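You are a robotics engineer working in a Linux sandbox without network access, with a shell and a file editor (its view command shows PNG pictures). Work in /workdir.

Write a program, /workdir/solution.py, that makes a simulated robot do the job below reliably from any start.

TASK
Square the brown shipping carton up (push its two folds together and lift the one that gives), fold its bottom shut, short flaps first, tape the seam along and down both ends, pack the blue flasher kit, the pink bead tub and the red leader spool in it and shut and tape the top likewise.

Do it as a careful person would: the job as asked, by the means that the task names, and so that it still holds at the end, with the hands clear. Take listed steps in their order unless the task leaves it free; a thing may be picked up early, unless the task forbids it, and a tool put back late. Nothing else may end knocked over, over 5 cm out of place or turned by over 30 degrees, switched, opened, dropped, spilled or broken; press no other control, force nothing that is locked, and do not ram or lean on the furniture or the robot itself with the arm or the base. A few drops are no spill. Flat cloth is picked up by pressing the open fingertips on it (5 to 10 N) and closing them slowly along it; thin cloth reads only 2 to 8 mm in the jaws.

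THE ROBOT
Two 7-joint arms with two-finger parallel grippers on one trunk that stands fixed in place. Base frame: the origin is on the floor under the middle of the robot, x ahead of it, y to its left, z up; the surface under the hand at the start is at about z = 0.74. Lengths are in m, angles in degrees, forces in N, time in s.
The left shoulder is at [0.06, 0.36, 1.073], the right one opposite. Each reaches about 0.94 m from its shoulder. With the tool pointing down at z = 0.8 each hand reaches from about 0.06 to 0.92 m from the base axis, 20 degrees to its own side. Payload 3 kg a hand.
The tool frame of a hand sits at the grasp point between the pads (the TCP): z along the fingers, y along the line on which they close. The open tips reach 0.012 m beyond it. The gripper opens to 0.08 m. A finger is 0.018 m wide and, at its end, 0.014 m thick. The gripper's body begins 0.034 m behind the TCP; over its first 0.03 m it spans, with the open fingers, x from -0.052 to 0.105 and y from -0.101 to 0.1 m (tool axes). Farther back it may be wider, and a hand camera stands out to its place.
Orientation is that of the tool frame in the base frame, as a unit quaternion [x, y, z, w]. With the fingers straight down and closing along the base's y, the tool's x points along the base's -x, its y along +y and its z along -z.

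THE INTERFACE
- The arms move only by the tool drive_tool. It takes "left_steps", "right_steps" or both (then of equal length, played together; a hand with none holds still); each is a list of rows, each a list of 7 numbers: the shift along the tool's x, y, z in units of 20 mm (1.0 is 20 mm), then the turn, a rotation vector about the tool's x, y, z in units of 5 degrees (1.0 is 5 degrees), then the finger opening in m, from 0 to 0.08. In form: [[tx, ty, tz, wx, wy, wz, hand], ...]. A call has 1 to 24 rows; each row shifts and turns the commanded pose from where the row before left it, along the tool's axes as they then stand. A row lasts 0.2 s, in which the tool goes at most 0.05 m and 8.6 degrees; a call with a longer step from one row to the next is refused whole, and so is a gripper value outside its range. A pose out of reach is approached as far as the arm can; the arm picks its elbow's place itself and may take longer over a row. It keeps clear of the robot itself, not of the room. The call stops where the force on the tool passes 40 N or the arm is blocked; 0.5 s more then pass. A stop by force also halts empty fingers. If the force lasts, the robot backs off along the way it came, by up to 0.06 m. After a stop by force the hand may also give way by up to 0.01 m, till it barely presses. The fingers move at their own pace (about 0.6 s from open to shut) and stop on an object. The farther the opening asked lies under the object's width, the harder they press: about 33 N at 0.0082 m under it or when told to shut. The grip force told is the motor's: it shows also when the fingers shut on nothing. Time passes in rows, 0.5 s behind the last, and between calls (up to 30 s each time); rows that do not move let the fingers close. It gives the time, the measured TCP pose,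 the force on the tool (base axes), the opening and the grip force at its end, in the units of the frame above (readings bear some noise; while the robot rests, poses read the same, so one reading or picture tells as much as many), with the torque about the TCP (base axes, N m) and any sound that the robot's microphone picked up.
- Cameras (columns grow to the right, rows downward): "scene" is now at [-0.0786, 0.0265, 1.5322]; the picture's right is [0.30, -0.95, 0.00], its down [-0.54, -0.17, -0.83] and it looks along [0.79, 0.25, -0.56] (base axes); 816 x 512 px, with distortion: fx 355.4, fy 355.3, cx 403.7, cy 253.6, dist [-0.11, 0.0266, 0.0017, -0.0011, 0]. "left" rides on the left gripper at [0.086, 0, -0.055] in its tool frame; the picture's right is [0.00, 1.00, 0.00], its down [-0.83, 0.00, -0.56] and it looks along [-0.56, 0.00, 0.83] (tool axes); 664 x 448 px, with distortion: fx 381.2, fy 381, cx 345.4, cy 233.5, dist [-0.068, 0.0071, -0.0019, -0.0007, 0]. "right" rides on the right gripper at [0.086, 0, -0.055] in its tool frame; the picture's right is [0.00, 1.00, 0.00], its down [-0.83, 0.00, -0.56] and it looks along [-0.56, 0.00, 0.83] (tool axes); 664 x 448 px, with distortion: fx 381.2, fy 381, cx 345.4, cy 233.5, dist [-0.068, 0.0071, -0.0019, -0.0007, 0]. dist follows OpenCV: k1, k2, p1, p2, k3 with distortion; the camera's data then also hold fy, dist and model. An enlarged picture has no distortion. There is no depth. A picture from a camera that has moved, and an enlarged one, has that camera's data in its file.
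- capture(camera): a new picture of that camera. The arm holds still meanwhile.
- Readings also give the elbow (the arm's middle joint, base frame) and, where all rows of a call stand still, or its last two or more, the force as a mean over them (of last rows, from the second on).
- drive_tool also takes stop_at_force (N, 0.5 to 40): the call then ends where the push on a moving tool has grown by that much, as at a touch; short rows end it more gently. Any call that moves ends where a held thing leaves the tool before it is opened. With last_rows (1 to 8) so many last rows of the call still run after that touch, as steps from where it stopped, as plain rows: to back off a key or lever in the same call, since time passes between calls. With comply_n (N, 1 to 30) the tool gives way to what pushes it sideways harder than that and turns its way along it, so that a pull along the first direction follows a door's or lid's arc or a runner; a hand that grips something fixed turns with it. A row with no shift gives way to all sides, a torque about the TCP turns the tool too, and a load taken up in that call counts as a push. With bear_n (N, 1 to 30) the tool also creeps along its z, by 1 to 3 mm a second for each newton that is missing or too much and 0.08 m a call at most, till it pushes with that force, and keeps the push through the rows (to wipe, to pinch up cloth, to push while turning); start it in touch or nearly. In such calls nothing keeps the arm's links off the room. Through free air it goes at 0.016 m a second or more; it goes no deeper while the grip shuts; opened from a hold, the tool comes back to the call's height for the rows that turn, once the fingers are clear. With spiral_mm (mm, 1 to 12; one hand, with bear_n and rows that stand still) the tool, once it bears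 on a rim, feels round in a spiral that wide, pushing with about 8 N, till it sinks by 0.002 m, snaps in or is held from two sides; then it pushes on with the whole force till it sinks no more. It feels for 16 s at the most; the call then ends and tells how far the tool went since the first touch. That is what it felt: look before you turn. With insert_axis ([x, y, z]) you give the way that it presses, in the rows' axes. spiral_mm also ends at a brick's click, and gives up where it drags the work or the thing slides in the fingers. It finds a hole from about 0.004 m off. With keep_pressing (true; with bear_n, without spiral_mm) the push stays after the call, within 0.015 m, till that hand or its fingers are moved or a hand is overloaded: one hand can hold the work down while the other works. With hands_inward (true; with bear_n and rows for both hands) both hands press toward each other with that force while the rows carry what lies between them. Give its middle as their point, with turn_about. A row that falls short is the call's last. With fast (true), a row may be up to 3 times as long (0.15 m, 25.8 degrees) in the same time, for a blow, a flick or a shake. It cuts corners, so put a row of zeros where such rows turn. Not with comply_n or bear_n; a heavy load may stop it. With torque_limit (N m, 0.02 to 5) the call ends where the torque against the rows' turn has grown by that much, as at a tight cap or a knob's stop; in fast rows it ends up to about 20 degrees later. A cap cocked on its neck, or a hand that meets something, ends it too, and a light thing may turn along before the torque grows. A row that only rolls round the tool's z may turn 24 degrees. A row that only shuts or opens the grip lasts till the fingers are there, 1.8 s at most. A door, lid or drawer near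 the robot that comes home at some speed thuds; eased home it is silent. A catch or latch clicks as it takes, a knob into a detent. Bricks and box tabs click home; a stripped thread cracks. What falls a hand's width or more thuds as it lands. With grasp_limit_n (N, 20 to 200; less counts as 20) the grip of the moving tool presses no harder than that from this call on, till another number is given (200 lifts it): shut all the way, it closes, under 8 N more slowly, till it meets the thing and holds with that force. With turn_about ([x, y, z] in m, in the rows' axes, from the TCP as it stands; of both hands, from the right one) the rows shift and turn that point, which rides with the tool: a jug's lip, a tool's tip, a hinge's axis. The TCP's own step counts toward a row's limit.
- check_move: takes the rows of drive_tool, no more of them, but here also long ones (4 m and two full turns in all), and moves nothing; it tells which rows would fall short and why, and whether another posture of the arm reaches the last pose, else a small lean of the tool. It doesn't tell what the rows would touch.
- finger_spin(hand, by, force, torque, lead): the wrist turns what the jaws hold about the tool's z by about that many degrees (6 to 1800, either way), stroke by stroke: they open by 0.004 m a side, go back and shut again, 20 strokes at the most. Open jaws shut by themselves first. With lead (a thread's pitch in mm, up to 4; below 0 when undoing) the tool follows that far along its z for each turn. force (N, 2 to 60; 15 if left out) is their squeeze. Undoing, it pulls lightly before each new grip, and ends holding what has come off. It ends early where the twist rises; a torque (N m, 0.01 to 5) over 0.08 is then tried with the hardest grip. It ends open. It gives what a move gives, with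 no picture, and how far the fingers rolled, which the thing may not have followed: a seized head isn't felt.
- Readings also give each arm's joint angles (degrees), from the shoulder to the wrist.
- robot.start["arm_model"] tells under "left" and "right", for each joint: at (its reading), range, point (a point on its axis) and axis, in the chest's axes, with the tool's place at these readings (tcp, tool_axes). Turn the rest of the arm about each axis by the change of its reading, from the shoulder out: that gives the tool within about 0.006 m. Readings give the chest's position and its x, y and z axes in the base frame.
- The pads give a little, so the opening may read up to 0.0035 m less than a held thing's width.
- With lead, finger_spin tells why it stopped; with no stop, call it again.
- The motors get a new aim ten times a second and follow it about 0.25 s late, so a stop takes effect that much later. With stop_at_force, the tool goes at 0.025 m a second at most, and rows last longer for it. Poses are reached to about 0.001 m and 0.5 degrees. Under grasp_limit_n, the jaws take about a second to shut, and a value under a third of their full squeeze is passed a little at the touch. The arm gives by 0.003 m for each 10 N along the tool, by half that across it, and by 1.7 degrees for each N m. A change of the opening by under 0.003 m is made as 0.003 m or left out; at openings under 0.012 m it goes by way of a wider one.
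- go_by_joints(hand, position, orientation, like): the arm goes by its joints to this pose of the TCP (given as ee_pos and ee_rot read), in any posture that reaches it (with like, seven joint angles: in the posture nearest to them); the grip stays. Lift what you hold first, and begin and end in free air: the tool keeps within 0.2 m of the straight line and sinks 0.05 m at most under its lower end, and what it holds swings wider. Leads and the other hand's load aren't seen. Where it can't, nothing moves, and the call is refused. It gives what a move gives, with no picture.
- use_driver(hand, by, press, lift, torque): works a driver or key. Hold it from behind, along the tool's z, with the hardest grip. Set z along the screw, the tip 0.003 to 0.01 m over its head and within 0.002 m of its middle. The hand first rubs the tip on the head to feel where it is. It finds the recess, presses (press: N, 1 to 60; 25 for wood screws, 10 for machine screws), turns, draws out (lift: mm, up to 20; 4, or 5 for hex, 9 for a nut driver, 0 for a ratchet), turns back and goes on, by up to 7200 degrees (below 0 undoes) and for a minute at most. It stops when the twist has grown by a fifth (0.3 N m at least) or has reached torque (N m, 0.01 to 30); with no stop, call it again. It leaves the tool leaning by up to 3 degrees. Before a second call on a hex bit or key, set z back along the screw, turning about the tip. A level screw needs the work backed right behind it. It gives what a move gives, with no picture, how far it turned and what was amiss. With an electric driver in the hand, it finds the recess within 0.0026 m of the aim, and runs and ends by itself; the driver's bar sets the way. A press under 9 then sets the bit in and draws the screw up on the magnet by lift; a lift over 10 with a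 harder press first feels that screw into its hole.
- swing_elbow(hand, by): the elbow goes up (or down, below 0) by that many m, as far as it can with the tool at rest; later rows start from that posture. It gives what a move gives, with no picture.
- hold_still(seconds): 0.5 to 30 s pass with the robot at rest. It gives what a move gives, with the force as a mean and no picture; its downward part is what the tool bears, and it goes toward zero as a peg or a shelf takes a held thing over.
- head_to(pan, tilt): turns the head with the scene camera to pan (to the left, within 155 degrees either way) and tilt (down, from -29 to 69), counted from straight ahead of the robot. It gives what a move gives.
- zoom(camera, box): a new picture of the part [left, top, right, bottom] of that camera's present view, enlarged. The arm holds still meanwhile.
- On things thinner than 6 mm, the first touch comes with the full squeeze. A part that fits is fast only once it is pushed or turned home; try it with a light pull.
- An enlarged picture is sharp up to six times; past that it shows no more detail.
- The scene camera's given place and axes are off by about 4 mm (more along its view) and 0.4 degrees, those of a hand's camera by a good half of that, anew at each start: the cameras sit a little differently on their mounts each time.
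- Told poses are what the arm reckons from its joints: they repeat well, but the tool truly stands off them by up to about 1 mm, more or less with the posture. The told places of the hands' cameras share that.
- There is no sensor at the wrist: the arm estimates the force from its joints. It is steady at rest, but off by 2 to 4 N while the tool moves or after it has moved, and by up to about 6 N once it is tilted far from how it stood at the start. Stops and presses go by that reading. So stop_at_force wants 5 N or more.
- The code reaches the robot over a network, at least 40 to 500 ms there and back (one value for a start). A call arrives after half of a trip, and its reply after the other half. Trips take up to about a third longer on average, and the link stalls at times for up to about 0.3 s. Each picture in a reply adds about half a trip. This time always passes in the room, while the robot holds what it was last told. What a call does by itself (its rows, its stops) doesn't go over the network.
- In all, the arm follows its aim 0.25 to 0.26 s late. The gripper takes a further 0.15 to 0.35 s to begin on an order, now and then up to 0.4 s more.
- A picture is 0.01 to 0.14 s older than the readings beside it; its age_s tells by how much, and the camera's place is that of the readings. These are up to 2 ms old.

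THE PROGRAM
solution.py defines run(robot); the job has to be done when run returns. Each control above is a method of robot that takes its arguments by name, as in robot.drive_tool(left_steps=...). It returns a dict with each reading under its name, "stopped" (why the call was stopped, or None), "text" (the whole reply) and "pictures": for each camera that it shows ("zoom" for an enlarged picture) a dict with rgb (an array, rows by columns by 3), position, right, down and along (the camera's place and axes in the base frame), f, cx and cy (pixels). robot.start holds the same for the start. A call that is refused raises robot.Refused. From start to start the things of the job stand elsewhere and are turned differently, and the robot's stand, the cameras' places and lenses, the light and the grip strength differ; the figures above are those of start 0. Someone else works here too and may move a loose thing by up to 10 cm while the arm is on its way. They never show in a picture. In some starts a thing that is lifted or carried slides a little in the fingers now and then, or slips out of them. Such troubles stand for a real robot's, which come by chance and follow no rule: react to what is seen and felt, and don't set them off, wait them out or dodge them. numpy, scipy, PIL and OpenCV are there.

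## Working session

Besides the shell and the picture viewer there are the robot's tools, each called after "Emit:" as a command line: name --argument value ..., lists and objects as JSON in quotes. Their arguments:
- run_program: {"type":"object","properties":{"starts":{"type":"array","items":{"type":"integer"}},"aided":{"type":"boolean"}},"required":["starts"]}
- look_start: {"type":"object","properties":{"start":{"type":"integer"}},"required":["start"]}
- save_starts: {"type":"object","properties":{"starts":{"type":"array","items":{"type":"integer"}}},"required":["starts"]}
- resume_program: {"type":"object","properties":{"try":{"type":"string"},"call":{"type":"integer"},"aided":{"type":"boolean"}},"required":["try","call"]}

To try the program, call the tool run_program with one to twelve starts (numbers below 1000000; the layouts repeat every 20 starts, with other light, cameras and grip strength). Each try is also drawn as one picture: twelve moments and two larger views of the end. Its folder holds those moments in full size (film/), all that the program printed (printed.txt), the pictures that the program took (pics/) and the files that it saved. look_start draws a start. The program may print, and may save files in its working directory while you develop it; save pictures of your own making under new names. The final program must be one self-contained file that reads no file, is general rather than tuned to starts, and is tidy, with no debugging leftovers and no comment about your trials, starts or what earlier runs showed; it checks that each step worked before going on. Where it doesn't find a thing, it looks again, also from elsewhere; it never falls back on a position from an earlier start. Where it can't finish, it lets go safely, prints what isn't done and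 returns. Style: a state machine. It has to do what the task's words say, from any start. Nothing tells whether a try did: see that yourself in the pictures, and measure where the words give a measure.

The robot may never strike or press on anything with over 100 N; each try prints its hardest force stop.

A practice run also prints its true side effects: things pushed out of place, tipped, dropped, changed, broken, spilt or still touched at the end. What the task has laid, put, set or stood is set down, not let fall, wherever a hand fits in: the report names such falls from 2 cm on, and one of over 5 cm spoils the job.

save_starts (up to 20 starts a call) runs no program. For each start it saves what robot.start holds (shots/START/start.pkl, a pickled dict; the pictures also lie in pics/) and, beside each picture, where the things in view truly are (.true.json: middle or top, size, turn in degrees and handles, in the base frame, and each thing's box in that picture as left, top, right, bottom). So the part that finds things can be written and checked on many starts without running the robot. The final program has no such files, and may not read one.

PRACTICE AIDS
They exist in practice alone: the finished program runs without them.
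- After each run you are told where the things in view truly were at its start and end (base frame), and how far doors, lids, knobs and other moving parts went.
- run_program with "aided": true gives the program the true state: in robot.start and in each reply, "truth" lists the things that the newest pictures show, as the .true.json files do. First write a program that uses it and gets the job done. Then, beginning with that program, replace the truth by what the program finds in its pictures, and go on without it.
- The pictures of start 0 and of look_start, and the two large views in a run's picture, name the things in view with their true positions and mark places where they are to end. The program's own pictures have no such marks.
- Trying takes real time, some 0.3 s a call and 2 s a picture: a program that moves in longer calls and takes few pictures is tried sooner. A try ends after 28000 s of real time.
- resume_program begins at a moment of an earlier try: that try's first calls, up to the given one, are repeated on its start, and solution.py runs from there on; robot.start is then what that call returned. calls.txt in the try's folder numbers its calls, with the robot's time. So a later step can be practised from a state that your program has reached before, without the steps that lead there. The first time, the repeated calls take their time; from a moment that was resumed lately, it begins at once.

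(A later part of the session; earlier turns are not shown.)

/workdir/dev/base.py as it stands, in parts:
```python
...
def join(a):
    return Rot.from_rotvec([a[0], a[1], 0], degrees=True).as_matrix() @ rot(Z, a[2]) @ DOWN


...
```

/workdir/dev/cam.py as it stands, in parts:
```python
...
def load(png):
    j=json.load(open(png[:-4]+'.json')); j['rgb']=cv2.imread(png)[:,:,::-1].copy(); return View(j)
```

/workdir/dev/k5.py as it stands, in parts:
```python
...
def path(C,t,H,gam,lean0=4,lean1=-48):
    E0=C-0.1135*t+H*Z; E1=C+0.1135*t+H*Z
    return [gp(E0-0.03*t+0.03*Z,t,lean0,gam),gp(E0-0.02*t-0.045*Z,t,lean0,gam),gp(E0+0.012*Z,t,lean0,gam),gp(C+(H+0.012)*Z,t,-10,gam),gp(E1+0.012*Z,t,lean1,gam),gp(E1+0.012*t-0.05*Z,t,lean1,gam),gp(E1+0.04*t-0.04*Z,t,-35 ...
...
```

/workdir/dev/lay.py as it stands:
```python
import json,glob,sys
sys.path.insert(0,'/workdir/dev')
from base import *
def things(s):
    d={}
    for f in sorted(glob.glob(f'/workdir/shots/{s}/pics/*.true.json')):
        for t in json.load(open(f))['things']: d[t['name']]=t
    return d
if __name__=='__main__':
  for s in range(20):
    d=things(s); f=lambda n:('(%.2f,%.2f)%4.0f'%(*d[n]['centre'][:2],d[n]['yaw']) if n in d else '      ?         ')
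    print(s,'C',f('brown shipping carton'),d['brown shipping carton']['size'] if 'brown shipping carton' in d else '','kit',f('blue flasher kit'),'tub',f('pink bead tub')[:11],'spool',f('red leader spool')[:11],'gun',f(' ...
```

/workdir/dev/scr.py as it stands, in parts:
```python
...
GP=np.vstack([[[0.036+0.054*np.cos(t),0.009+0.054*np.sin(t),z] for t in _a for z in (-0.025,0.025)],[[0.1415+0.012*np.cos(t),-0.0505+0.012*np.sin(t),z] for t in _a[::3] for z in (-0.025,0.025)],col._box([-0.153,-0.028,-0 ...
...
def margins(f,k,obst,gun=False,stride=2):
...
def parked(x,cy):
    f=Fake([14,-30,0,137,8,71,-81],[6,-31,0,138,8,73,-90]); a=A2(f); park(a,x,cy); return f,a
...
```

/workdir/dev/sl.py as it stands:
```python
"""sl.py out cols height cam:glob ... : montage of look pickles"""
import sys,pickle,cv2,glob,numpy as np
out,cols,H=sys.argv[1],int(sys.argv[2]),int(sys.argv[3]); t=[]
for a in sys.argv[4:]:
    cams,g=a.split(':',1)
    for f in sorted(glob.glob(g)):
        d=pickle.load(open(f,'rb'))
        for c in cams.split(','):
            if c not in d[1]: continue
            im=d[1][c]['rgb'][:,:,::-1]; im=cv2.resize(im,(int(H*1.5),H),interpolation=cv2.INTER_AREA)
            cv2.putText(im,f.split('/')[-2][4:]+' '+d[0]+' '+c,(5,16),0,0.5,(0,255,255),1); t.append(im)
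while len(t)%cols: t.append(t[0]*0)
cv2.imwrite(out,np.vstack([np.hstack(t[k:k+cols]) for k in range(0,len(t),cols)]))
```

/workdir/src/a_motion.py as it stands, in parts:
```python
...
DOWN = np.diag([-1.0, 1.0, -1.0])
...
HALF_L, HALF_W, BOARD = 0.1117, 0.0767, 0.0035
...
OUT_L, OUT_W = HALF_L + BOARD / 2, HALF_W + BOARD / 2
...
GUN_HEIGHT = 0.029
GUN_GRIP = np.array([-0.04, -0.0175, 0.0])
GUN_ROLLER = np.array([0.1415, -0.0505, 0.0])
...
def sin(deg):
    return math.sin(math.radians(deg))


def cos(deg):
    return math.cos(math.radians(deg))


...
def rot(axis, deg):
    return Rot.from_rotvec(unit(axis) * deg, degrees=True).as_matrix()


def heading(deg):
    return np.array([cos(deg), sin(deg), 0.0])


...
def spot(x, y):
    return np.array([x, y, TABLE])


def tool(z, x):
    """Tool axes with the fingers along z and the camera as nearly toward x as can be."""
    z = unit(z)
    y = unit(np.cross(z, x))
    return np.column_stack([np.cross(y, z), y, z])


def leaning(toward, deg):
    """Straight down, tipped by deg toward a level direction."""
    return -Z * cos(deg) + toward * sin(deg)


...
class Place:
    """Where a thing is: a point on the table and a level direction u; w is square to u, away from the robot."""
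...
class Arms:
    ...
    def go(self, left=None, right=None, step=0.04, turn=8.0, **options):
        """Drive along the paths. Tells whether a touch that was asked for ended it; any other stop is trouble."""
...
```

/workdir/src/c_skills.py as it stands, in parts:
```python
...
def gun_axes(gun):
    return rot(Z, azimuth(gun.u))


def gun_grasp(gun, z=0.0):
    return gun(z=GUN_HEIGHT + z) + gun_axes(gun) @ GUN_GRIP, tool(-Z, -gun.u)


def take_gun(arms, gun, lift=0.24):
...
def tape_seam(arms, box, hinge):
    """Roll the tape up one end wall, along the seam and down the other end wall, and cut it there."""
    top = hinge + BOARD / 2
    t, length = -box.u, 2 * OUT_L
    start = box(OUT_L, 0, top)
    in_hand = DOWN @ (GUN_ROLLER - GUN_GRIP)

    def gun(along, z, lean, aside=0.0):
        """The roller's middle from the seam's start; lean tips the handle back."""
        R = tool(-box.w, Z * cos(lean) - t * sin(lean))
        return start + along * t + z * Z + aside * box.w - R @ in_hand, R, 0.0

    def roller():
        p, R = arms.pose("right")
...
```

View /tmp/a.png

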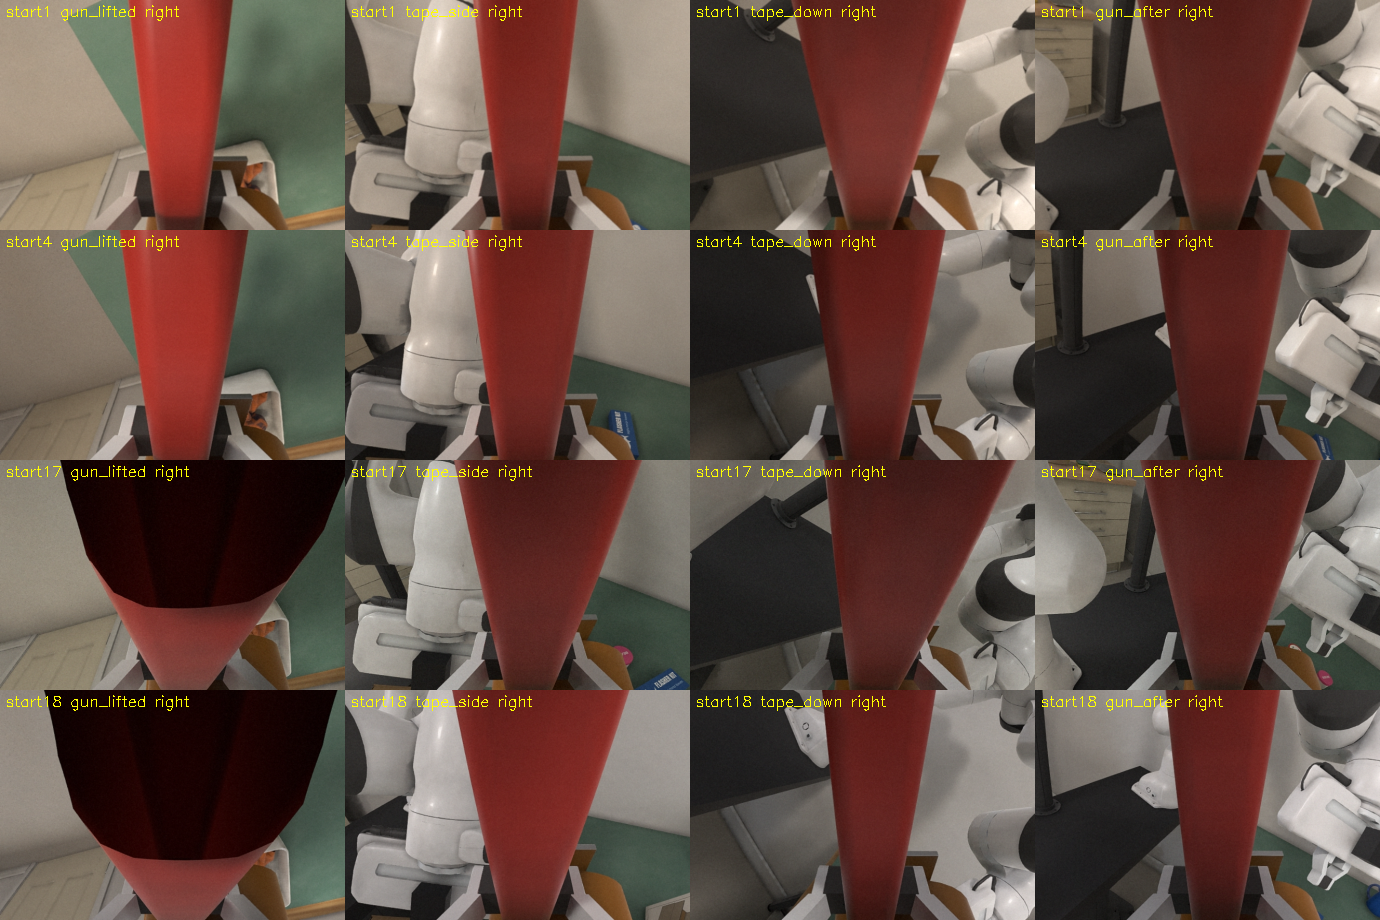

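```bash
cd /workdir; cat dev/base.py | head -20; python3 - <<'E'
import pickle,glob,numpy as np
from scipy.spatial.transform import Rotation as Rot
np.set_printoptions(precision=4,suppress=True,linewidth=200)
for s in (1,4,17,18):
    for f in sorted(glob.glob(f'runs/061_start{s}/look_*.pkl')):
        if not any(k in f for k in('gun_','tape_')): continue
        tag,pics,T,r=pickle.load(open(f,'rb'))
        g=T.get('red tape gun')
        R=Rot.from_quat(r['right_ee_rot']).as_matrix(); p=np.array(r['right_ee_pos'])
        if g and 'above' not in tag: print(s,tag,'mid in tool',R.T@(np.array(g['centre'])-p),'tilt',g.get('tilt'),'F',np.array(r['right_force']).round(1),'T',(R.T@r['right_torque']).round(2),r['right_gripper_width'],r['right_grip_force'])
print(g)
E
```

```text
import math
import numpy as np
import cv2
from scipy.spatial.transform import Rotation as Rot, Slerp

X, Y, Z = np.eye(3)
np.set_printoptions(precision=4, suppress=True, linewidth=200)
TABLE = 0.74


def unit(v):
    v = np.asarray(v, float)
    return v / np.linalg.norm(v)


def rot(axis, deg):
    return Rot.from_rotvec(unit(axis) * math.radians(deg)).as_matrix()


def tool(z, y):
1 gun_lifted mid in tool [-0.0422  0.0166 -0.0002] tilt 0 F [-0.6  0.  -4.3] T [0.07 0.35 0.08] 0.0219 43.5
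1 gun_lifted mid in tool [-0.04    0.0167 -0.0003] tilt 0 F [ 0.1  0.9 -5.2] T [ 0.18  0.18 -0.12] 0.0219 43.8
1 tape_side mid in tool [-0.0386  0.0179 -0.0001] tilt 90 F [0.5 0.3 5.7] T [-0.08 -0.04  0.32] 0.0219 44.8
1 tape_down mid in tool [-0.0374  0.0173  0.0072] tilt 96 F [-3.  -4.2 -3.4] T [0.08 0.2  0.79] 0.0221 44.1
1 gun_after mid in tool [-0.0375  0.0174  0.0078] tilt 101 F [ 0.1  0.1 -4.2] T [-0.13 -0.06  0.27] 0.0221 44.0
4 gun_lifted mid in tool [-0.0403  0.0175 -0.0004] tilt 0 F [ 1.1  0.  -3. ] T [ 0.02  0.22 -0.06] 0.022 43.0
4 gun_lifted mid in tool [-0.0413  0.0173 -0.0006] tilt 0 F [ 1.2 -0.5 -3.9] T [ 0.05  0.39 -0.06] 0.022 43.1
4 tape_side mid in tool [-0.0419  0.0177 -0.0012] tilt 90 F [ 1.  -3.7  3.1] T [-0.15  0.36 -0.23] 0.022 42.8
4 tape_down mid in tool [-0.0433  0.0162  0.0007] tilt 91 F [-2.4 -4.2 -2.6] T [-0.37 -0.01 -0.06] 0.022 43.9
4 gun_after mid in tool [-0.0431  0.0175  0.0006] tilt 92 F [ 0.4 -3.3 -4. ] T [-0.32  0.3  -0.24] 0.022 42.7
17 gun_lifted mid in tool [-0.0412  0.0164 -0.0008] tilt 1 F [-1.3 -0.8 -4.2] T [-0.06  0.29  0.08] 0.022 25.4
17 gun_lifted mid in tool [-0.0396  0.0166  0.0144] tilt 19 F [ 0.9 -0.2 -4.1] T [0.04 0.44 0.14] 0.022 24.9
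17 tape_side mid in tool [-0.0409  0.0163  0.0082] tilt 102 F [ 2.4 -5.5  8.6] T [-0.1  -0.08  0.65] 0.022 25.6
17 tape_down mid in tool [-0.0462  0.0148  0.0094] tilt 96 F [-2.  -7.  -4.6] T [-0.32 -0.08  0.65] 0.0228 25.4
17 gun_after mid in tool [-0.0455  0.0166  0.0086] tilt 100 F [ 0.4 -3.7 -4.3] T [-0.17  0.18  0.06] 0.022 25.2
18 gun_lifted mid in tool [-0.0397  0.0171  0.0001] tilt 0 F [-0.3 -0.9 -4. ] T [0.05 0.44 0.03] 0.0221 26.7
18 gun_lifted mid in tool [-0.0379  0.0177  0.0153] tilt 20 F [ 0.8 -0.7 -4.8] T [ 0.1   0.61 -0.13] 0.0221 26.8
18 tape_side mid in tool [-0.0383  0.0161  0.0098] tilt 100 F [ 1.9 -4.7 15.7] T [0.02 0.08 0.31] 0.0221 27.2
18 tape_down mid in tool [-0.0414  0.0173  0.0036] tilt 90 F [-0.3 -3.5  0.1] T [0.02 0.23 0.52] 0.0221 26.8
18 gun_after mid in tool [-0.042   0.0168  0.0037] tilt 91 F [ 1. -1. -1.] T [0.2  0.39 0.13] 0.0221 27.0
{'name': 'red tape gun', 'centre': [0.413, -0.226, 1.117], 'size': [0.307, 0.125, 0.058], 'yaw': 25.0, 'tilt': 91, 'foot_top_z': [0.951, 1.283], 'handles': [[0.369, -0.245, 1.2]]}
```

```bash
cd /workdir; python3 - <<'E'
import pickle,cv2,numpy as np
ims=[]
for f in ('runs/061_start1/look_011_gun_above.pkl','runs/061_start18/look_141_gun_above.pkl'):
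    ims.append(pickle.load(open(f,'rb'))[1]['right']['rgb'][:,:,::-1])
cv2.imwrite('/tmp/a.png',np.hstack(ims))
E
```

```text
(no output)
```

View /tmp/a.png

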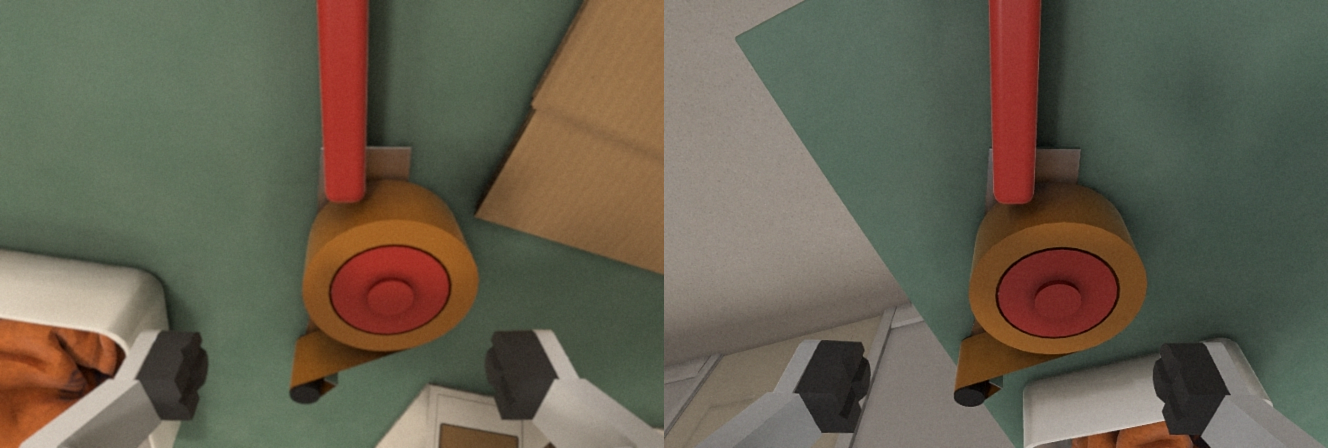

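```bash
cd /workdir; grep -l "cut -4" runs/0[345]*/log.txt | tail -3; for f in $(grep -l "cut -4" runs/0[345]*/log.txt | tail -2); do sed -n '/-- tape/,/-- back/p' $f | cut -c1-130 | head -14; done; python3 dev/sl.py /tmp/a.png 3 300 $(for s in 1 4; do echo "left,scene,right:runs/061_start$s/look_*bottom_back.pkl"; done)
```

```text
runs/050_start0/log.txt
runs/053_start0/log.txt
runs/056_start0/log.txt
-- tape from call 76 t 705.8
[77] hover: L[2. 1. 1.] R[-0. -0. -5.] E0.20,-0.37 C[0.572, -0.2, 0.792] y-155 t90 bbf=90 btf=52 fbf=90 ftf=49 lbf=90 ltf=87 lw=90
[80] held: L[-3.  8. 22.] R[-0. -0. -4.] E0.18,-0.37 C[0.571, -0.199, 0.792] y-156 t90 bbf=90 btf=90 fbf=90 ftf=90 lbf=90 ltf=90 l
[83] wall [-0.0119  0.0003 -0.0459]: L[-3.  8. 23.] R[ 4.  0. -2.] E0.18,-0.34 C[0.571, -0.199, 0.792] y-155 t90 bbf=90 btf=90 fbf
[85] top [0.0307 0.0001 0.0098]: L[-1.  5. 20.] R[-0. -1.  8.] E0.18,-0.36 C[0.571, -0.199, 0.792] y-155 t90 bbf=90 btf=90 fbf=90 
[87] side: L[1. 4. 9.] R[ 1. -0.  8.] E0.27,-0.36 C[0.571, -0.199, 0.792] y-155 t90 bbf=90 btf=90 fbf=90 ftf=90 lbf=90 ltf=90 lw=9
[89] end [0.2177 0.0008 0.0067]: L[0. 4. 9.] R[ 2. -2.  2.] E0.27,-0.38 C[0.571, -0.199, 0.792] y-155 t90 bbf=90 btf=90 fbf=90 ftf
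[90] down [ 0.2378  0.0011 -0.0547]: L[1. 4. 9.] R[-2. -3. -3.] E0.27,-0.39 C[0.572, -0.199, 0.792] y-155 t90 bbf=90 btf=90 fbf=90
[91] cut -42 ['rip', 'rip', 'rip', 'rip', 'rip', 'rip', 'rip', 'rip', 'snap']: L[2. 4. 8.] R[-0. -1. -5.] E0.27,-0.39 C[0.572, -0.
-- back from call 98 t 775.5
-- tape from call 0 t 705.8
[1] hover: L[2. 1. 1.] R[-0. -1. -5.] E0.20,-0.37 C[0.572, -0.2, 0.792] y-155 t90 bbf=90 btf=52 fbf=90 ftf=49 ltf=87 lw=90 rbf=90 
[4] held: L[-2.  6. 22.] R[-1. -2. -3.] E0.18,-0.37 C[0.572, -0.2, 0.792] y-155 t90 bbf=90 btf=90 fbf=90 ftf=90 lbf=90 ltf=90 rbf=
   feel -0.0075 0.07
   feel -0.0060 0.02
   feel -0.0045 0.08
   feel -0.0030 0.10
   feel -0.0015 0.09
   feel 0.0000 0.03
   feel 0.0015 0.15
   feel 0.0030 0.21
   feel 0.0045 0.59
[16] wall 0.0025 [-0.0121 -0.0001 -0.058 ] []: L[-2.  5. 21.] R[ 3.  0. -2.] E0.18,-0.34 C[0.572, -0.2, 0.792] y-155 t90 bbf=90 bt
[17] up [-0.0091 -0.0003 -0.0011] [rr]: L[-3.  6. 22.] R[ 4. -1. -1.] E0.18,-0.34 C[0.572, -0.2, 0.792] y-155 t90 bbf=90 btf=90 fb
```

View /tmp/a.png

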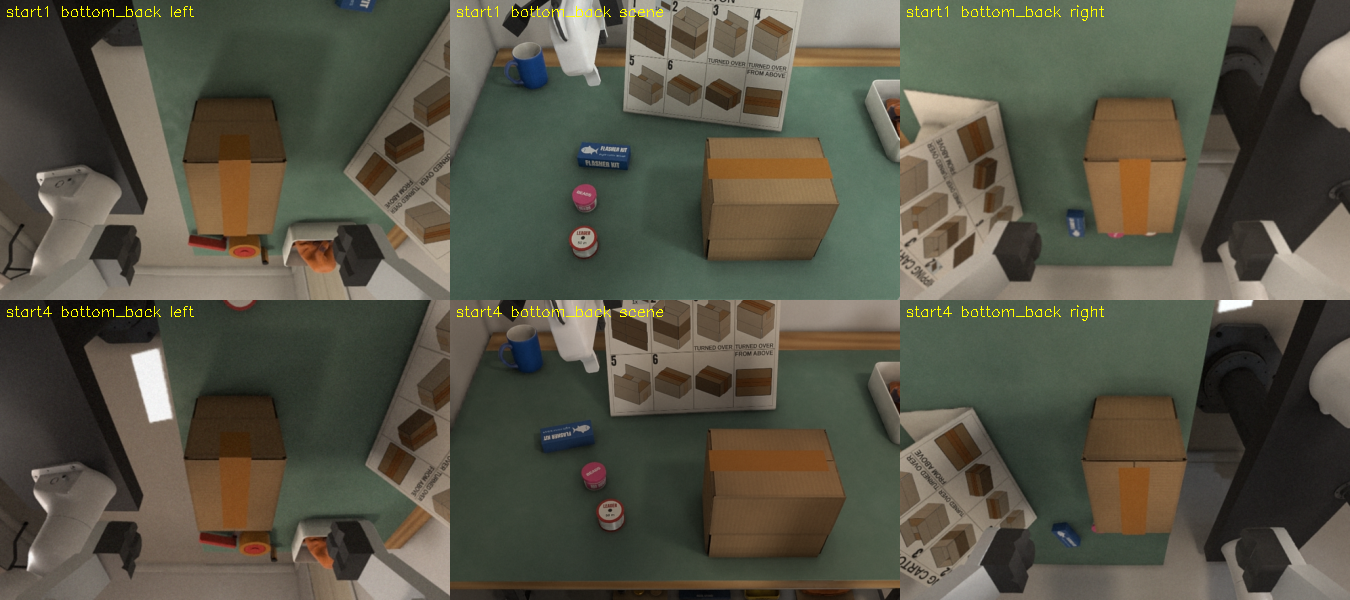

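```bash
cd /workdir; sed -n '/-- tape/,/-- back/p' runs/056_start0/log.txt | sed 's/C\[.*//' | cut -c1-130 | sed -n 12,50p; diff <(sed -n '/^def tape_seam/,/^# ---.*packing/p' runs/056_start0/solution.py) <(sed -n '/^def tape_seam/,/^# ---.*packing/p' src/c_skills.py); sed -n '160,166p;174,196p' runs/061_start1/calls.txt | cut -c1-200
```

```text
   feel 0.0045 0.59
[16] wall 0.0025 [-0.0121 -0.0001 -0.058 ] []: L[-2.  5. 21.] R[ 3.  0. -2.] E0.18,-0.34 
[17] up [-0.0091 -0.0003 -0.0011] [rr]: L[-3.  6. 22.] R[ 4. -1. -1.] E0.18,-0.34 
[25] top 0.0050 [ 0.0296 -0.0008  0.0102] [rrr]: L[-2.  6. 22.] R[ 3. -1.  8.] E0.18,-0.36 
[27] side: L[-0.  7. 12.] R[ 1. -1.  8.] E0.27,-0.36 
[30] end [0.2214 0.0002 0.0031] [rrrrrrrrr]: L[-1.  8. 12.] R[ 2. -2.  2.] E0.27,-0.39 
   feel -0.0066 0.06
   feel -0.0051 0.01
   feel -0.0037 -0.02
   feel -0.0023 -0.07
   feel -0.0008 -0.21
   feel 0.0006 -0.51
[38] wall 0.0014 [ 0.2391  0.0001 -0.0128] [rrrrrrrrrr]: L[ 0.  5. 14.] R[-3. -4. -2.] E0.27,-0.39 
[39] down [ 0.2373  0.0004 -0.0624] [rrrrrrrrrrr'snap', r]: L[ 2.  5. 14.] R[-2. -4. -2.] E0.27,-0.41 
[40] cut -46 [r]: L[ 2.  4. 13.] R[-1. -4. -2.] E0.27,-0.39 
[41] cut -42 [r]: L[ 2.  4. 13.] R[ 0. -2. -3.] E0.27,-0.39 
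[42] cut -38 [r'snap']: L[ 3.  4. 13.] R[-6. -4. -0.] E0.27,-0.39 
[55] look end 
23d22
<             log('   feel %.4f %.2f' % (depth, arms.torque("right") @ box.w - free))
29c28
<         return box(-0.03, 0, top + 0.012 + z), tool(-Z, t), opening
---
>         return box(-0.03, 0, top + 0.012 + z), tool(-Z, rot(Z, -10) @ t), opening
32c31
<         R = tool(leaning(box.w, 28), -box.w)
---
>         R = tool(rot(box.w, -12) @ leaning(box.w, 27), -box.w)
60c59
<     arms.go(right=[gun(0.12, level, -10), gun(length - 0.03, level - 0.001, -45), gun(length - 0.005, level - 0.001, -62)], step=0.007, turn=4)
---
>     arms.go(right=[gun(0.12, level, -10), gun(length - 0.03, level, -45), gun(length - 0.005, level + 0.002, -62)], step=0.007, turn=4)
160 327.9 s drive_tool
161 329.0 s drive_tool
162 332.9 s drive_tool
163 335.8 s drive_tool
164 337.0 s drive_tool
165 338.1 s drive_tool
166 339.2 s drive_tool
174 363.5 s drive_tool
175 365.6 s drive_tool
176 367.1 s drive_tool
177 368.3 s drive_tool
178 369.4 s drive_tool
179 370.6 s drive_tool
180 371.7 s drive_tool
181 372.8 s drive_tool
182 373.8 s drive_tool
183 375.0 s drive_tool
184 376.1 s drive_tool
185 377.2 s drive_tool
186 378.3 s drive_tool
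187 379.4 s drive_tool
188 380.5 s drive_tool
189 381.6 s drive_tool
190 385.7 s drive_tool
191 386.1 s capture
192 388.4 s drive_tool
193 390.3 s drive_tool
194 392.2 s drive_tool
195 392.6 s capture
196 398.5 s drive_tool
```

```bash
cd /workdir; python3 - <<'E'
import pickle,cv2,glob,numpy as np
ims=[]
for s in (1,4):
    d=pickle.load(open(glob.glob(f'runs/061_start{s}/look_*bottom_back.pkl')[0],'rb'))[1]
    row=[]
    for c,(x,y) in (('left',(250,130)),('right',(240,130))):
        im=d[c]['rgb'][y:y+240,x:x+220,::-1]; row.append(cv2.resize(im,None,fx=2,fy=2,interpolation=cv2.INTER_CUBIC))
    im=d['scene']['rgb']; H,W=im.shape[:2]; im=im[int(H*.4):int(H*.9),int(W*.52):int(W*.92),::-1]; row.append(cv2.resize(im,(520,480),interpolation=cv2.INTER_CUBIC))
    ims.append(np.hstack(row))
cv2.imwrite('/tmp/a.png',np.clip(np.vstack(ims)*1.4,0,255))
E
```

```text
[ WARN:0@0.071] global loadsave.cpp:1063 imwrite_ Unsupported depth image for selected encoder is fallbacked to CV_8U.
```

View /tmp/a.png

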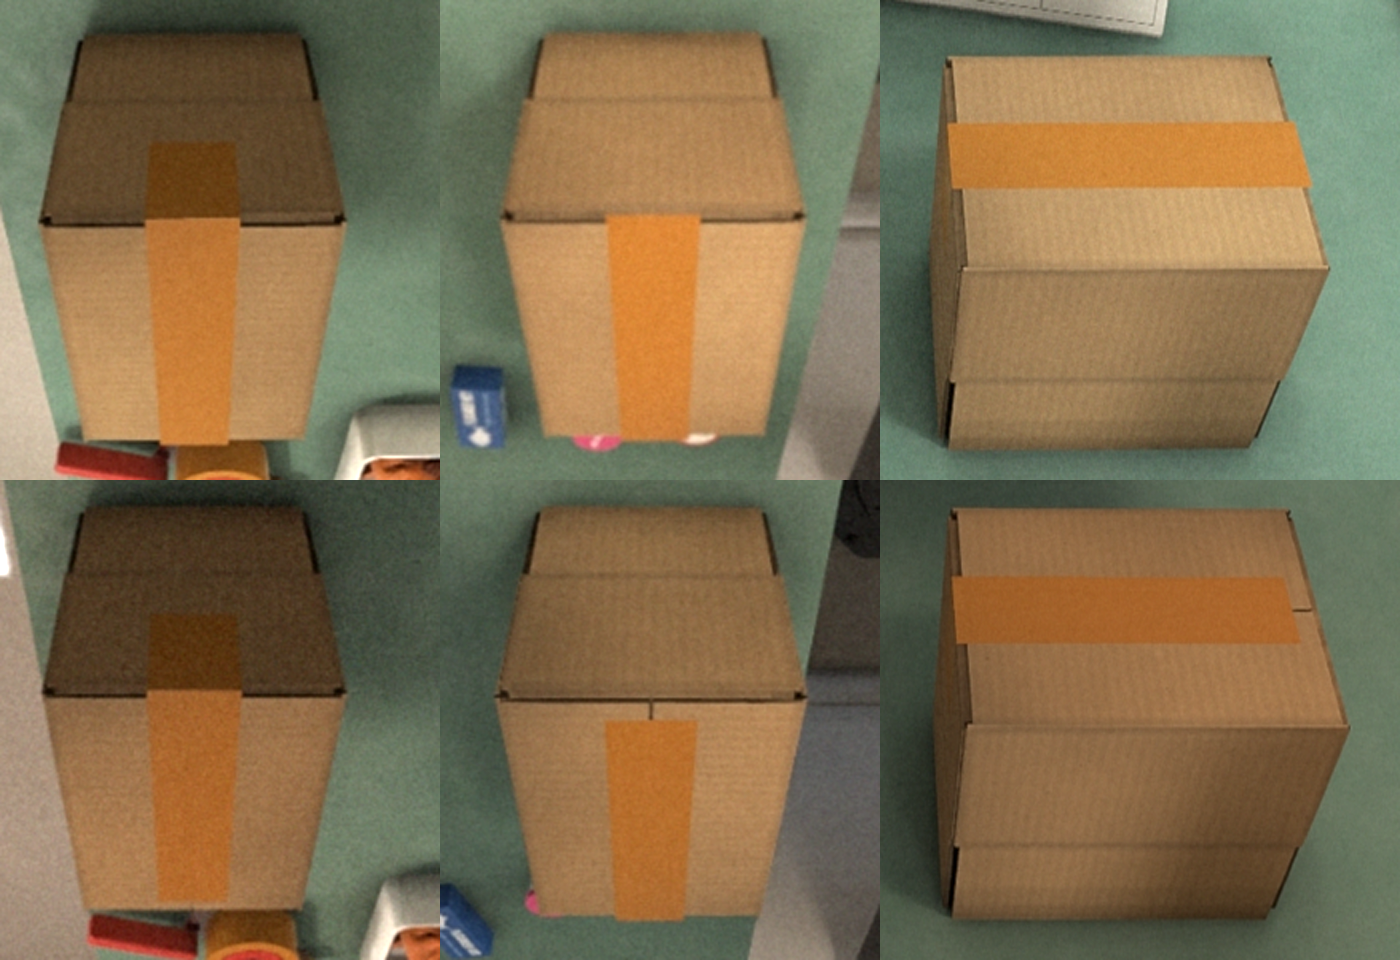

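```bash
cd /workdir; cat dev/screen.py dev/scr.py; sed -n 1,200p dev/fake.py
```

```text
import sys; sys.path.insert(0,'/workdir/dev')
from scr import *
def screen(s):
    T=ALL[s]; S=pickle.load(open(f'/workdir/shots/{s}/start.pkl','rb')); edge=EDGE[s]
    if 'brown shipping carton' not in T:
        w=T['brown shipping carton front top flap']; T['brown shipping carton']={'centre':np.array(w['centre'])-0.089*heading(azimuth(w['axis'])+90),'yaw':azimuth(w['axis'])}
    T.setdefault('red tape gun',{'centre':[0.49,-0.33,0.769],'yaw':10,'size':[0.307,0.125,0.058]})
    T.setdefault('carton leaflet',{'centre':[edge+0.53,-0.1,0],'yaw':-88})
    pl=lambda n:Place(spot(*T[n]['centre'][:2]),heading(T[n]['yaw']))
    f=Fake(S['left_joint angles'],S['right_joint angles']); a=A2(f); out=[]
    boxo=lambda b:(lambda P:col.sd(P,*b))
    k=T['blue flasher kit']; kb=(np.array(k['centre']),rot(Z,k['yaw']),np.array(k['size'])/2)
    home=pl('red tape gun')
    obst={'kit':boxo(kb),'tub':lambda P:cyl(P,pl('pink bead tub').at,0.026,0.034),'spool':lambda P:cyl(P,pl('red leader spool').at,0.028,0.032),
      'leaf':boxo(leaf(T['carton leaflet']['centre'],T['carton leaflet']['yaw'])),'tray':boxo((spot(edge+0.43,home.at[1]-0.28)+0.05*Z,np.eye(3),np.array([0.1,0.11,0.05])))}
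    def gun_at(g):
        G=cKDTree(GP@gun_axes(g).T+g(z=GUN_HEIGHT)); obst['gun']=lambda P:min(cyl(P,g.at+gun_axes(g)@[0.036,0.009,0],0.054,0.058),G.query(P)[0].min())
    lane=min(0.2,pl('pink bead tub').at[1]-0.026,pl('red leader spool').at[1]-0.028,kb[0][1]-np.abs(kb[1][1])@kb[2])
    yf=cy=min(lane-0.28,-0.11)
    aside=Place(spot(edge+0.13,yf-0.45),heading(5))
    work=Place(spot(max(edge+0.12,0.45),cy),Y); tx=np.interp(edge,[0.245,0.395],[0.395,0.525]); tape=Place(spot(tx,-0.12),heading(np.interp(edge,[0.245,0.395],[46,26])))
    def play(name,*gens,skip=()):
        k=len(f.trace); msg=[]
        try:
            for g in gens:
                for _ in (g() or ()): pass
        except Trouble as e: msg.append('TROUBLE %s'%e)
        m,ey,aa,tb,ob=margins(f,k,{n:o for n,o in obst.items() if n not in skip},'gun' in skip)
        msg+=['%s j%d %.0f'%(h[0],v[1],v[0]) for h,v in m.items() if v[0]<5]
        if ey>0.41: msg.append('elbow %.2f'%ey)
        if aa<0.006: msg.append('arms %.0f'%(aa*1000))
        if tb<0.02: msg.append('table %.0f'%(tb*1000))
        msg+=['%s-%s %.0f'%(v[1],n,v[0]*1000) for n,v in ob.items() if v[0]<0.011]
        if msg: out.append(name+': '+', '.join(msg))
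    look=lambda:park(a,work.at[0],cy)
    play('aside',look,lambda:take_gun(a,home,0.015),lambda:put_gun_back(a,aside,0.015,Place(spot(aside.at[0],home.at[1]-0.03),home.u)),skip=('gun',)); gun_at(aside)
    flat=pl('brown shipping carton'); flat.u=-flat.u
    b=Place(spot(max(edge+0.15,0.46),yf),Y)
    play('drag',look,lambda:drag(a,flat,b))
    play('open',look,lambda:open_carton(a,b))
    play('stand',look,lambda:tip_over(a,b(0,-0.035,0.135),replace(b,at=b(0,0.1255)),replace(work,at=work(0,-OUT_W)),90,10))
    def shut(up,start):
        H=HINGE[up]
        play(up+' short',look,lambda:fold_short_flaps(a,work,H))
        if start: play('raise',look,lambda:raise_long_flaps(a,work,H))
        play(up+' long',look,lambda:fold_long_flaps(a,work,H,start))
        play(up+' slide',look,lambda:slide(a,work,tape,H))
        play(up+' tape',look,lambda:take_gun(a,aside),lambda:tape_seam(a,tape,H),lambda:put_gun_back(a,aside),skip=('gun',))
    shut('bottom',0)
    play('back',look,lambda:slide(a,tape,work,HINGE['bottom']))
    xb=max(edge+0.05,0.40); b=work
    play('lay',look,lambda:tip_over(a,b(0,0.055,0.16),replace(b,at=b(0,-OUT_W)),Place(spot(xb+0.179,cy),Y),-90,-78))
    b=Place(spot(xb+0.179-0.1255,cy),Y)
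    play('upright',look,lambda:tip_over(a,b(0,0.033,0.135),replace(b,at=b(0,-0.0533)),replace(work,at=work(0,OUT_W)),-90,-70))
    play('spread',look,lambda:spread_long_flaps(a,work,HINGE['top']))
    ITEMS={'blue flasher kit':(0.03,0.05),'pink bead tub':(0.034,0.052),'red leader spool':(0.032,0.056)}
    for k,(name,slot,base,offset) in enumerate((('blue flasher kit',-0.002,0.004,0.014),('pink bead tub',-0.03,0.034,0),('red leader spool',0.03,0.034,0))):
        it=pl(name); toward=-X if k else it.u*np.sign(it.u@heading(200)); obst.pop(name.split()[-1])
        play(name[-4:],look,lambda:pack_item(a,work,it.at,toward,*ITEMS[name],offset,slot,base))
    shut('top',-14)
    play('away',look,lambda:slide(a,tape,Place(spot(tx+0.02,max(-0.11,home.at[1]+0.26)),heading(55)),HINGE['top']))
    play('home',look,lambda:take_gun(a,aside,0.015),lambda:put_gun_back(a,home,0.015,Place(spot(aside.at[0],home.at[1]-0.03),home.u)),skip=('gun',))
    return '%d (%.2f yf %.2f aside %.2f): '%(s,edge,yf,aside.at[1])+' | '.join(out)
TY=-0.22; AZ=[36,28]
if __name__=='__main__':
    with Pool(2) as P:
        for r in P.imap(screen,[int(x) for x in sys.argv[1:]] or range(20)): print(r,flush=True)
import sys,pickle; sys.path.insert(0,'/workdir/dev')
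from fake import *
from lay import things
import col
from multiprocessing import Pool
from scipy.spatial import cKDTree
exec(open('/workdir/src/a_motion.py').read()); exec(open('/workdir/src/c_skills.py').read())
EDGE=[.395,.295,.345,.395,.345,.345,.345,.395,.245,.245,.345,.245,.295,.245,.295,.295,.295,.245,.395,.245]
class A2(Arms):
    k=0
    def torque(s,h): s.k+=1; return np.array([s.k*0.1,-s.k*0.1,0])
    def force(s,h): s.k+=1; return np.array([0,0,s.k*2.])
HP={g:np.vstack([v[::7] for v in col.hand(g).values()]) for g in (0,0.04,0.08)}
_a=np.linspace(0,6.28,24)
GP=np.vstack([[[0.036+0.054*np.cos(t),0.009+0.054*np.sin(t),z] for t in _a for z in (-0.025,0.025)],[[0.1415+0.012*np.cos(t),-0.0505+0.012*np.sin(t),z] for t in _a[::3] for z in (-0.025,0.025)],col._box([-0.153,-0.028,-0.017],[-0.02,-0.007,0.017],0.02)])
def seg(a,b,n=8): return np.linspace(a,b,n)
def cloud(h,q,o,gun=False):
    p,R,P,_=ARM[h].fk(q); H=HP[min(HP,key=lambda g:abs(g-o))]
    if gun and h=='right' and o==0: H=np.vstack([H,(GP-GUN_GRIP)@DOWN])
    return H@R.T+p,np.vstack([seg(P[1],P[3]),seg(P[3],P[5]),seg(P[5],P[6],3),seg(P[6]-0.04*R[:,2],p-0.16*R[:,2],3)]),P
def leaf(c,yaw):
    R=rot(Z,yaw+90)@rot(Y,26.8); c=spot(*c[:2])+rot(Z,yaw+90)@[-0.0965+0.067,0,0.1325]
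    return c,R,np.array([0.003,0.21,0.149])
def cyl(P,c,r,h):
    q=np.c_[np.hypot(*(P-c)[:,:2].T)-r,P[:,2]-TABLE-h]
    return (np.linalg.norm(np.maximum(q,0),axis=1)+np.minimum(q.max(1),0)).min()
ALL=[things(s) for s in range(20)]
def margins(f,k,obst,gun=False,stride=2):
    m={h:(99,0) for h in ARM}; ey=0; aa=9; ob={}; tb=9
    for t in f.trace[k::stride]:
        C={h:cloud(h,*t[h],gun) for h in ARM}
        for h in ARM:
            d=np.minimum(t[h][0]-ARM[h].rng[:,0],ARM[h].rng[:,1]-t[h][0]); m[h]=min(m[h],(d.min(),d.argmin()+1))
            for n,b in obst.items(): ob[n]=min(ob.get(n,(9,)),(b(C[h][0]),h[0]),(b(C[h][1])-0.055,h[0]+'arm'))
            tb=min(tb,C[h][1][:,2].min()-0.055-TABLE)
        ey=max(ey,C['left'][2][3][1]); L,R=C['left'],C['right']
        aa=min(aa,cKDTree(L[0]).query(R[0])[0].min(),cKDTree(L[1]).query(R[1])[0].min()-0.11,cKDTree(L[0]).query(R[1])[0].min()-0.055,cKDTree(L[1]).query(R[0])[0].min()-0.055)
    return m,ey,aa,tb,ob
def parked(x,cy):
    f=Fake([14,-30,0,137,8,71,-81],[6,-31,0,138,8,73,-90]); a=A2(f); park(a,x,cy); return f,a
def park(a,x,cy):
    a.go(**{h:(*a.shifted(h,max(0,1.06-a.aim[h][0][2])*Z),0.08) for h in HANDS})
    for h,sd in SIDE.items(): a.go_by_joints(h,np.array([max(x,0.45),cy+0.29*sd,1.15]),tool(leaning(-sd*Y,10),sd*Y))
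import sys; sys.path.insert(0,'/workdir/dev')
import numpy as np, math
from scipy.spatial.transform import Rotation as Rot
from kin import LA,RA
ARM={'left':LA,'right':RA}
class Fake:
    W=0.3; centre=0.0
    def __init__(s,ql,qr):
        s.q={'left':np.array(ql,float),'right':np.array(qr,float)}; s.aim={h:ARM[h].fk(s.q[h])[:2] for h in ARM}
        s.open={'left':0.08,'right':0.08}; s.trace=[]; s.t=0; s.start=s.reply()
    def reply(s,text=''):
        r={'stopped':None,'text':text,'t':s.t}
        for h in ARM:
            p,R,P,_=ARM[h].fk(s.q[h])
            r.update({h+'_ee_pos':p,h+'_ee_rot':Rot.from_matrix(R).as_quat(),h+'_force':np.zeros(3),h+'_torque':np.zeros(3),h+'_gripper_width':s.open[h],h+'_grip_force':0,h+'_joint angles':list(s.q[h].round(1)),h+'_elbow':P[3]})
        return r
    def step(s,h,p,R):
        A=ARM[h]; q=s.q[h]
        for k in range(5):
            x,Rx,P,ax=A.fk(q)
            e=np.r_[p-x,s.W*Rot.from_matrix(R@Rx.T).as_rotvec()]
            if np.abs(e).max()<2e-4: break
            J=np.vstack([np.cross(ax,x-P).T,s.W*ax.T])
            for _ in range(2):
                d=J.T@np.linalg.solve(J@J.T+1e-4*np.eye(6),e)
                n=np.abs(d).max()
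                if n>0.3:d*=0.3/n
                over=(q+np.degrees(d)<A.rng[:,0])|(q+np.degrees(d)>A.rng[:,1])
                if not over.any(): break
                J=J*~over
            q=np.clip(q+np.degrees(d),A.rng[:,0],A.rng[:,1])
        s.q[h]=q; x,Rx,P,_=A.fk(q)
        return np.linalg.norm(p-x)+0.1*Rot.from_matrix(R@Rx.T).magnitude()
    def drive_tool(s,left_steps=None,right_steps=None,**kw):
        rows={h:r for h,r in (('left',left_steps),('right',right_steps)) if r}; bad=''
        for k in range(len(next(iter(rows.values())))):
            for h,r in rows.items():
                p,R=s.aim[h]; r=np.array(r[k]); assert np.linalg.norm(r[:3])<=2.5 and np.linalg.norm(r[3:6])<=1.72,r
                s.aim[h]=(p+R@r[:3]*0.02,R@Rot.from_rotvec(r[3:6]*5,degrees=True).as_matrix()); s.open[h]=r[6]
                if s.step(h,*s.aim[h])>0.003: bad=h+' out of reach'
            s.trace.append({h:(s.q[h].copy(),s.open[h]) for h in ARM}); s.t+=0.2
        s.t+=0.7
        return s.reply(bad)
    def go_by_joints(s,hand,position,orientation,like):
        R=Rot.from_quat(orientation).as_matrix(); q0=s.q[hand]; s.q[hand]=np.array(like,float)
        for _ in range(5): s.step(hand,np.array(position),R)
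        q1=s.q[hand]; s.aim[hand]=(np.array(position),R)
        for k in np.linspace(0,1,8):
            s.q[hand]=q0+(q1-q0)*k; s.trace.append({h:(s.q[h].copy(),s.open[h]) for h in ARM})
        s.t+=3
        return s.reply()
    def hold_still(s,seconds): s.t+=seconds; return s.reply()
if __name__=='__main__':
    np.set_printoptions(precision=1,suppress=True)
    exec(open('/workdir/src/a_motion.py').read()); exec(open('/workdir/src/c_skills.py').read())
    f=Fake([-11.7,-15.5,29.8,122.6,18.5,68.6,-79.0],[-11.3,-16.9,-0.5,125.1,9.9,73.9,-104.7]); a=Arms(f)
    gun=Place(spot(0.625,-0.405),heading(7))
    list(take_gun(a,gun))
    for t in tape_seam(a,Place(spot(0.542,-0.129),heading(23)),0.1775): print(t[:5],f.q['left'],f.q['right'])
    put_gun_back(a,gun); print(f.q,'\n true [-34.3, 23.3, 79.8, 120.7, -20.2, 30.6, -12.6] [-20.9, 10.4, 13.6, 130.7, -3.7, 39.2, -11.7]')
    f=Fake([-27.9,14.4,72.1,121.4,-3.0,28.9,-24.4],[-20.9, 10.4, 13.6, 130.7, -3.7, 39.2, -11.7]); a=Arms(f)
    a.both(lambda s, _: (np.array([0.515, -0.134 + 0.29 * s, 1.15]), tool(leaning(-s * Y, 10), s * Y), 0.08), [0])
    for t in f.trace[::2]: print(t['left'][0],t['right'][0],LA.fk(t['left'][0])[2][3]*100)
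    print('true row 10 [-82.2, 24.8, 116.8, 124.6, -14.3, 56.1, -42.2] [-22.3, -11.5, 11.6, 129.5, 10.4, 63.2, -81.3]',LA.fk([-82.2, 24.8, 116.8, 124.6, -14.3, 56.1, -42.2])[2][3]*100)
```

```bash
cd /workdir; python3 - <<'E'
p='src/c_skills.py'; s=open(p).read()
s=s.replace('''def gun_grasp(gun, z=0.0):
    return gun(z=GUN_HEIGHT + z) + gun_axes(gun) @ GUN_GRIP, tool(-Z, -gun.u)
''','''GUN_HOLD = tool(leaning(X, 18), -X)  # the handle rests against the hand camera, so that the nose cannot droop


def gun_grasp(gun, z=0.0):
    return gun(z=GUN_HEIGHT + z) + gun_axes(gun) @ GUN_GRIP, gun_axes(gun) @ GUN_HOLD
''')
s=s.replace("in_hand = DOWN @ (GUN_ROLLER - GUN_GRIP)","in_hand = GUN_HOLD.T @ (GUN_ROLLER - GUN_GRIP)")
s=s.replace("R = tool(-box.w, Z * cos(lean) - t * sin(lean))\n","R = tool(box.w, t * sin(lean) - Z * cos(lean)) @ GUN_HOLD\n")
open(p,'w').write(s)
p='dev/scr.py'; s=open(p).read(); s=s.replace("(GP-GUN_GRIP)@DOWN","(GP-GUN_GRIP)@GUN_HOLD"); open(p,'w').write(s)
E
cat > dev/k6.py <<'E'
import sys; sys.path.insert(0,'/workdir/dev')
from scr import *
np.set_printoptions(precision=0,suppress=True)
def one(a_):
    edge,H,L1,L2,az,ty=a_
    tape=Place(spot(np.interp(edge,[0.245,0.395],[0.395,0.525]),ty),heading(np.interp(edge,[0.245,0.395],[46,26])+az))
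    f,a=parked(max(edge+0.12,0.45),-0.18); aside=Place(spot(edge+0.15,-0.63),heading(-20))
    box=tape; top=H+BOARD/2; t,length=-box.u,2*OUT_L; start=box(OUT_L,0,top); ih=GUN_HOLD.T@(GUN_ROLLER-GUN_GRIP)
    def gun(along,z,lean,aside=0.0):
        R=tool(box.w,t*sin(lean)-Z*cos(lean))@GUN_HOLD
        return start+along*t+z*Z+aside*box.w-R@ih,R,0.0
    def both(z,o): return box(-0.03,0,top+0.012+z),tool(-Z,rot(Z,-10)@t),o
    def near(z):
        R=tool(rot(box.w,-12)@leaning(box.w,27),-box.w); return box(0,-0.06,top+z)-R@[0.009,0,0.012],R,0.0
    out=[]
    try:
        list(take_gun(a,aside)); k=len(f.trace)
        a.go(left=[both(0.2,0.06),both(-0.01,0.035)])
        a.go(right=[gun(0.01,0.25-top,0,0.17),gun(-0.045,0.03,L1,0.03),gun(-0.012,-0.06,L1),gun(-0.012,0,L1),gun(0,0.012,L1),gun(0.03,0.012,0)],step=0.02,turn=6)
        m=margins(f,k,{},True); out.append('R j%d %.0f arms %.0f'%(m[0]['right'][1],m[0]['right'][0],m[2]*1000)); k=len(f.trace)
        p,R=a.aim['left']; a.go(left=[(p+0.045*Z,R),(p+0.06*Z-0.09*box.w,R),near(0.04),near(0)])
        a.go(right=[gun(0.12,0.012,-10),gun(length-0.03,0.012,-45),gun(length,0.012,L2),gun(length+0.012,0,L2),gun(length+0.012,-0.06,L2),gun(length+0.012,-0.06,-34)],step=0.02,turn=6)
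        m=margins(f,k,{},True); out.append('R j%d %.0f L j%d %.0f arms %.0f tb %.0f'%(m[0]['right'][1],m[0]['right'][0],m[0]['left'][1],m[0]['left'][0],m[2]*1000,m[3]*1000))
    except Trouble as e: out.append('TROUBLE %s %s'%(e,f.q['right']))
    return '%s '%(a_,)+' | '.join(out)
if __name__=='__main__':
    cases=[(e,H,L1,L2,0,-0.12) for L1,L2 in ((6,-62),(25,-70),(40,-80)) for e in (.245,.395) for H in (0.1775,0.1048)]
    with Pool(2) as P:
        for r in P.imap(one,cases): print(r)
E
python3 dev/k6.py
```

```text
(0.245, 0.1775, 6, -62, 0, -0.12) R j4 12 arms 35 | R j4 9 L j7 19 arms 7 tb 206
(0.245, 0.1048, 6, -62, 0, -0.12) R j4 12 arms 21 | R j4 9 L j7 16 arms 7 tb 134
(0.395, 0.1775, 6, -62, 0, -0.12) R j4 32 arms 35 | R j4 3 L j4 49 arms 7 tb 206
(0.395, 0.1048, 6, -62, 0, -0.12) R j4 32 arms 21 | R j4 4 L j6 43 arms 7 tb 134
(0.245, 0.1775, 25, -70, 0, -0.12) R j4 12 arms 21 | R j4 9 L j7 19 arms 7 tb 181
(0.245, 0.1048, 25, -70, 0, -0.12) R j4 12 arms 36 | R j4 9 L j7 16 arms 7 tb 108
(0.395, 0.1775, 25, -70, 0, -0.12) TROUBLE a pose is out of reach [  3.  80.  62.  13.  13. 110. 110.]
(0.395, 0.1048, 25, -70, 0, -0.12) TROUBLE a pose is out of reach [  6.  87.  58.   8.  14. 109. 109.]
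(0.245, 0.1775, 40, -80, 0, -0.12) TROUBLE a pose is out of reach [ 16.  60.  13.  56.  51. 110.  98.]
(0.245, 0.1048, 40, -80, 0, -0.12) TROUBLE a pose is out of reach [  6.  74.  40.  46.  27. 105. 105.]
(0.395, 0.1775, 40, -80, 0, -0.12) TROUBLE a pose is out of reach [  5.  66.  21.  37.  51. 103. 112.]
(0.395, 0.1048, 40, -80, 0, -0.12) TROUBLE a pose is out of reach [ -7.  86.  62.  37.   7.  97. 117.]
```

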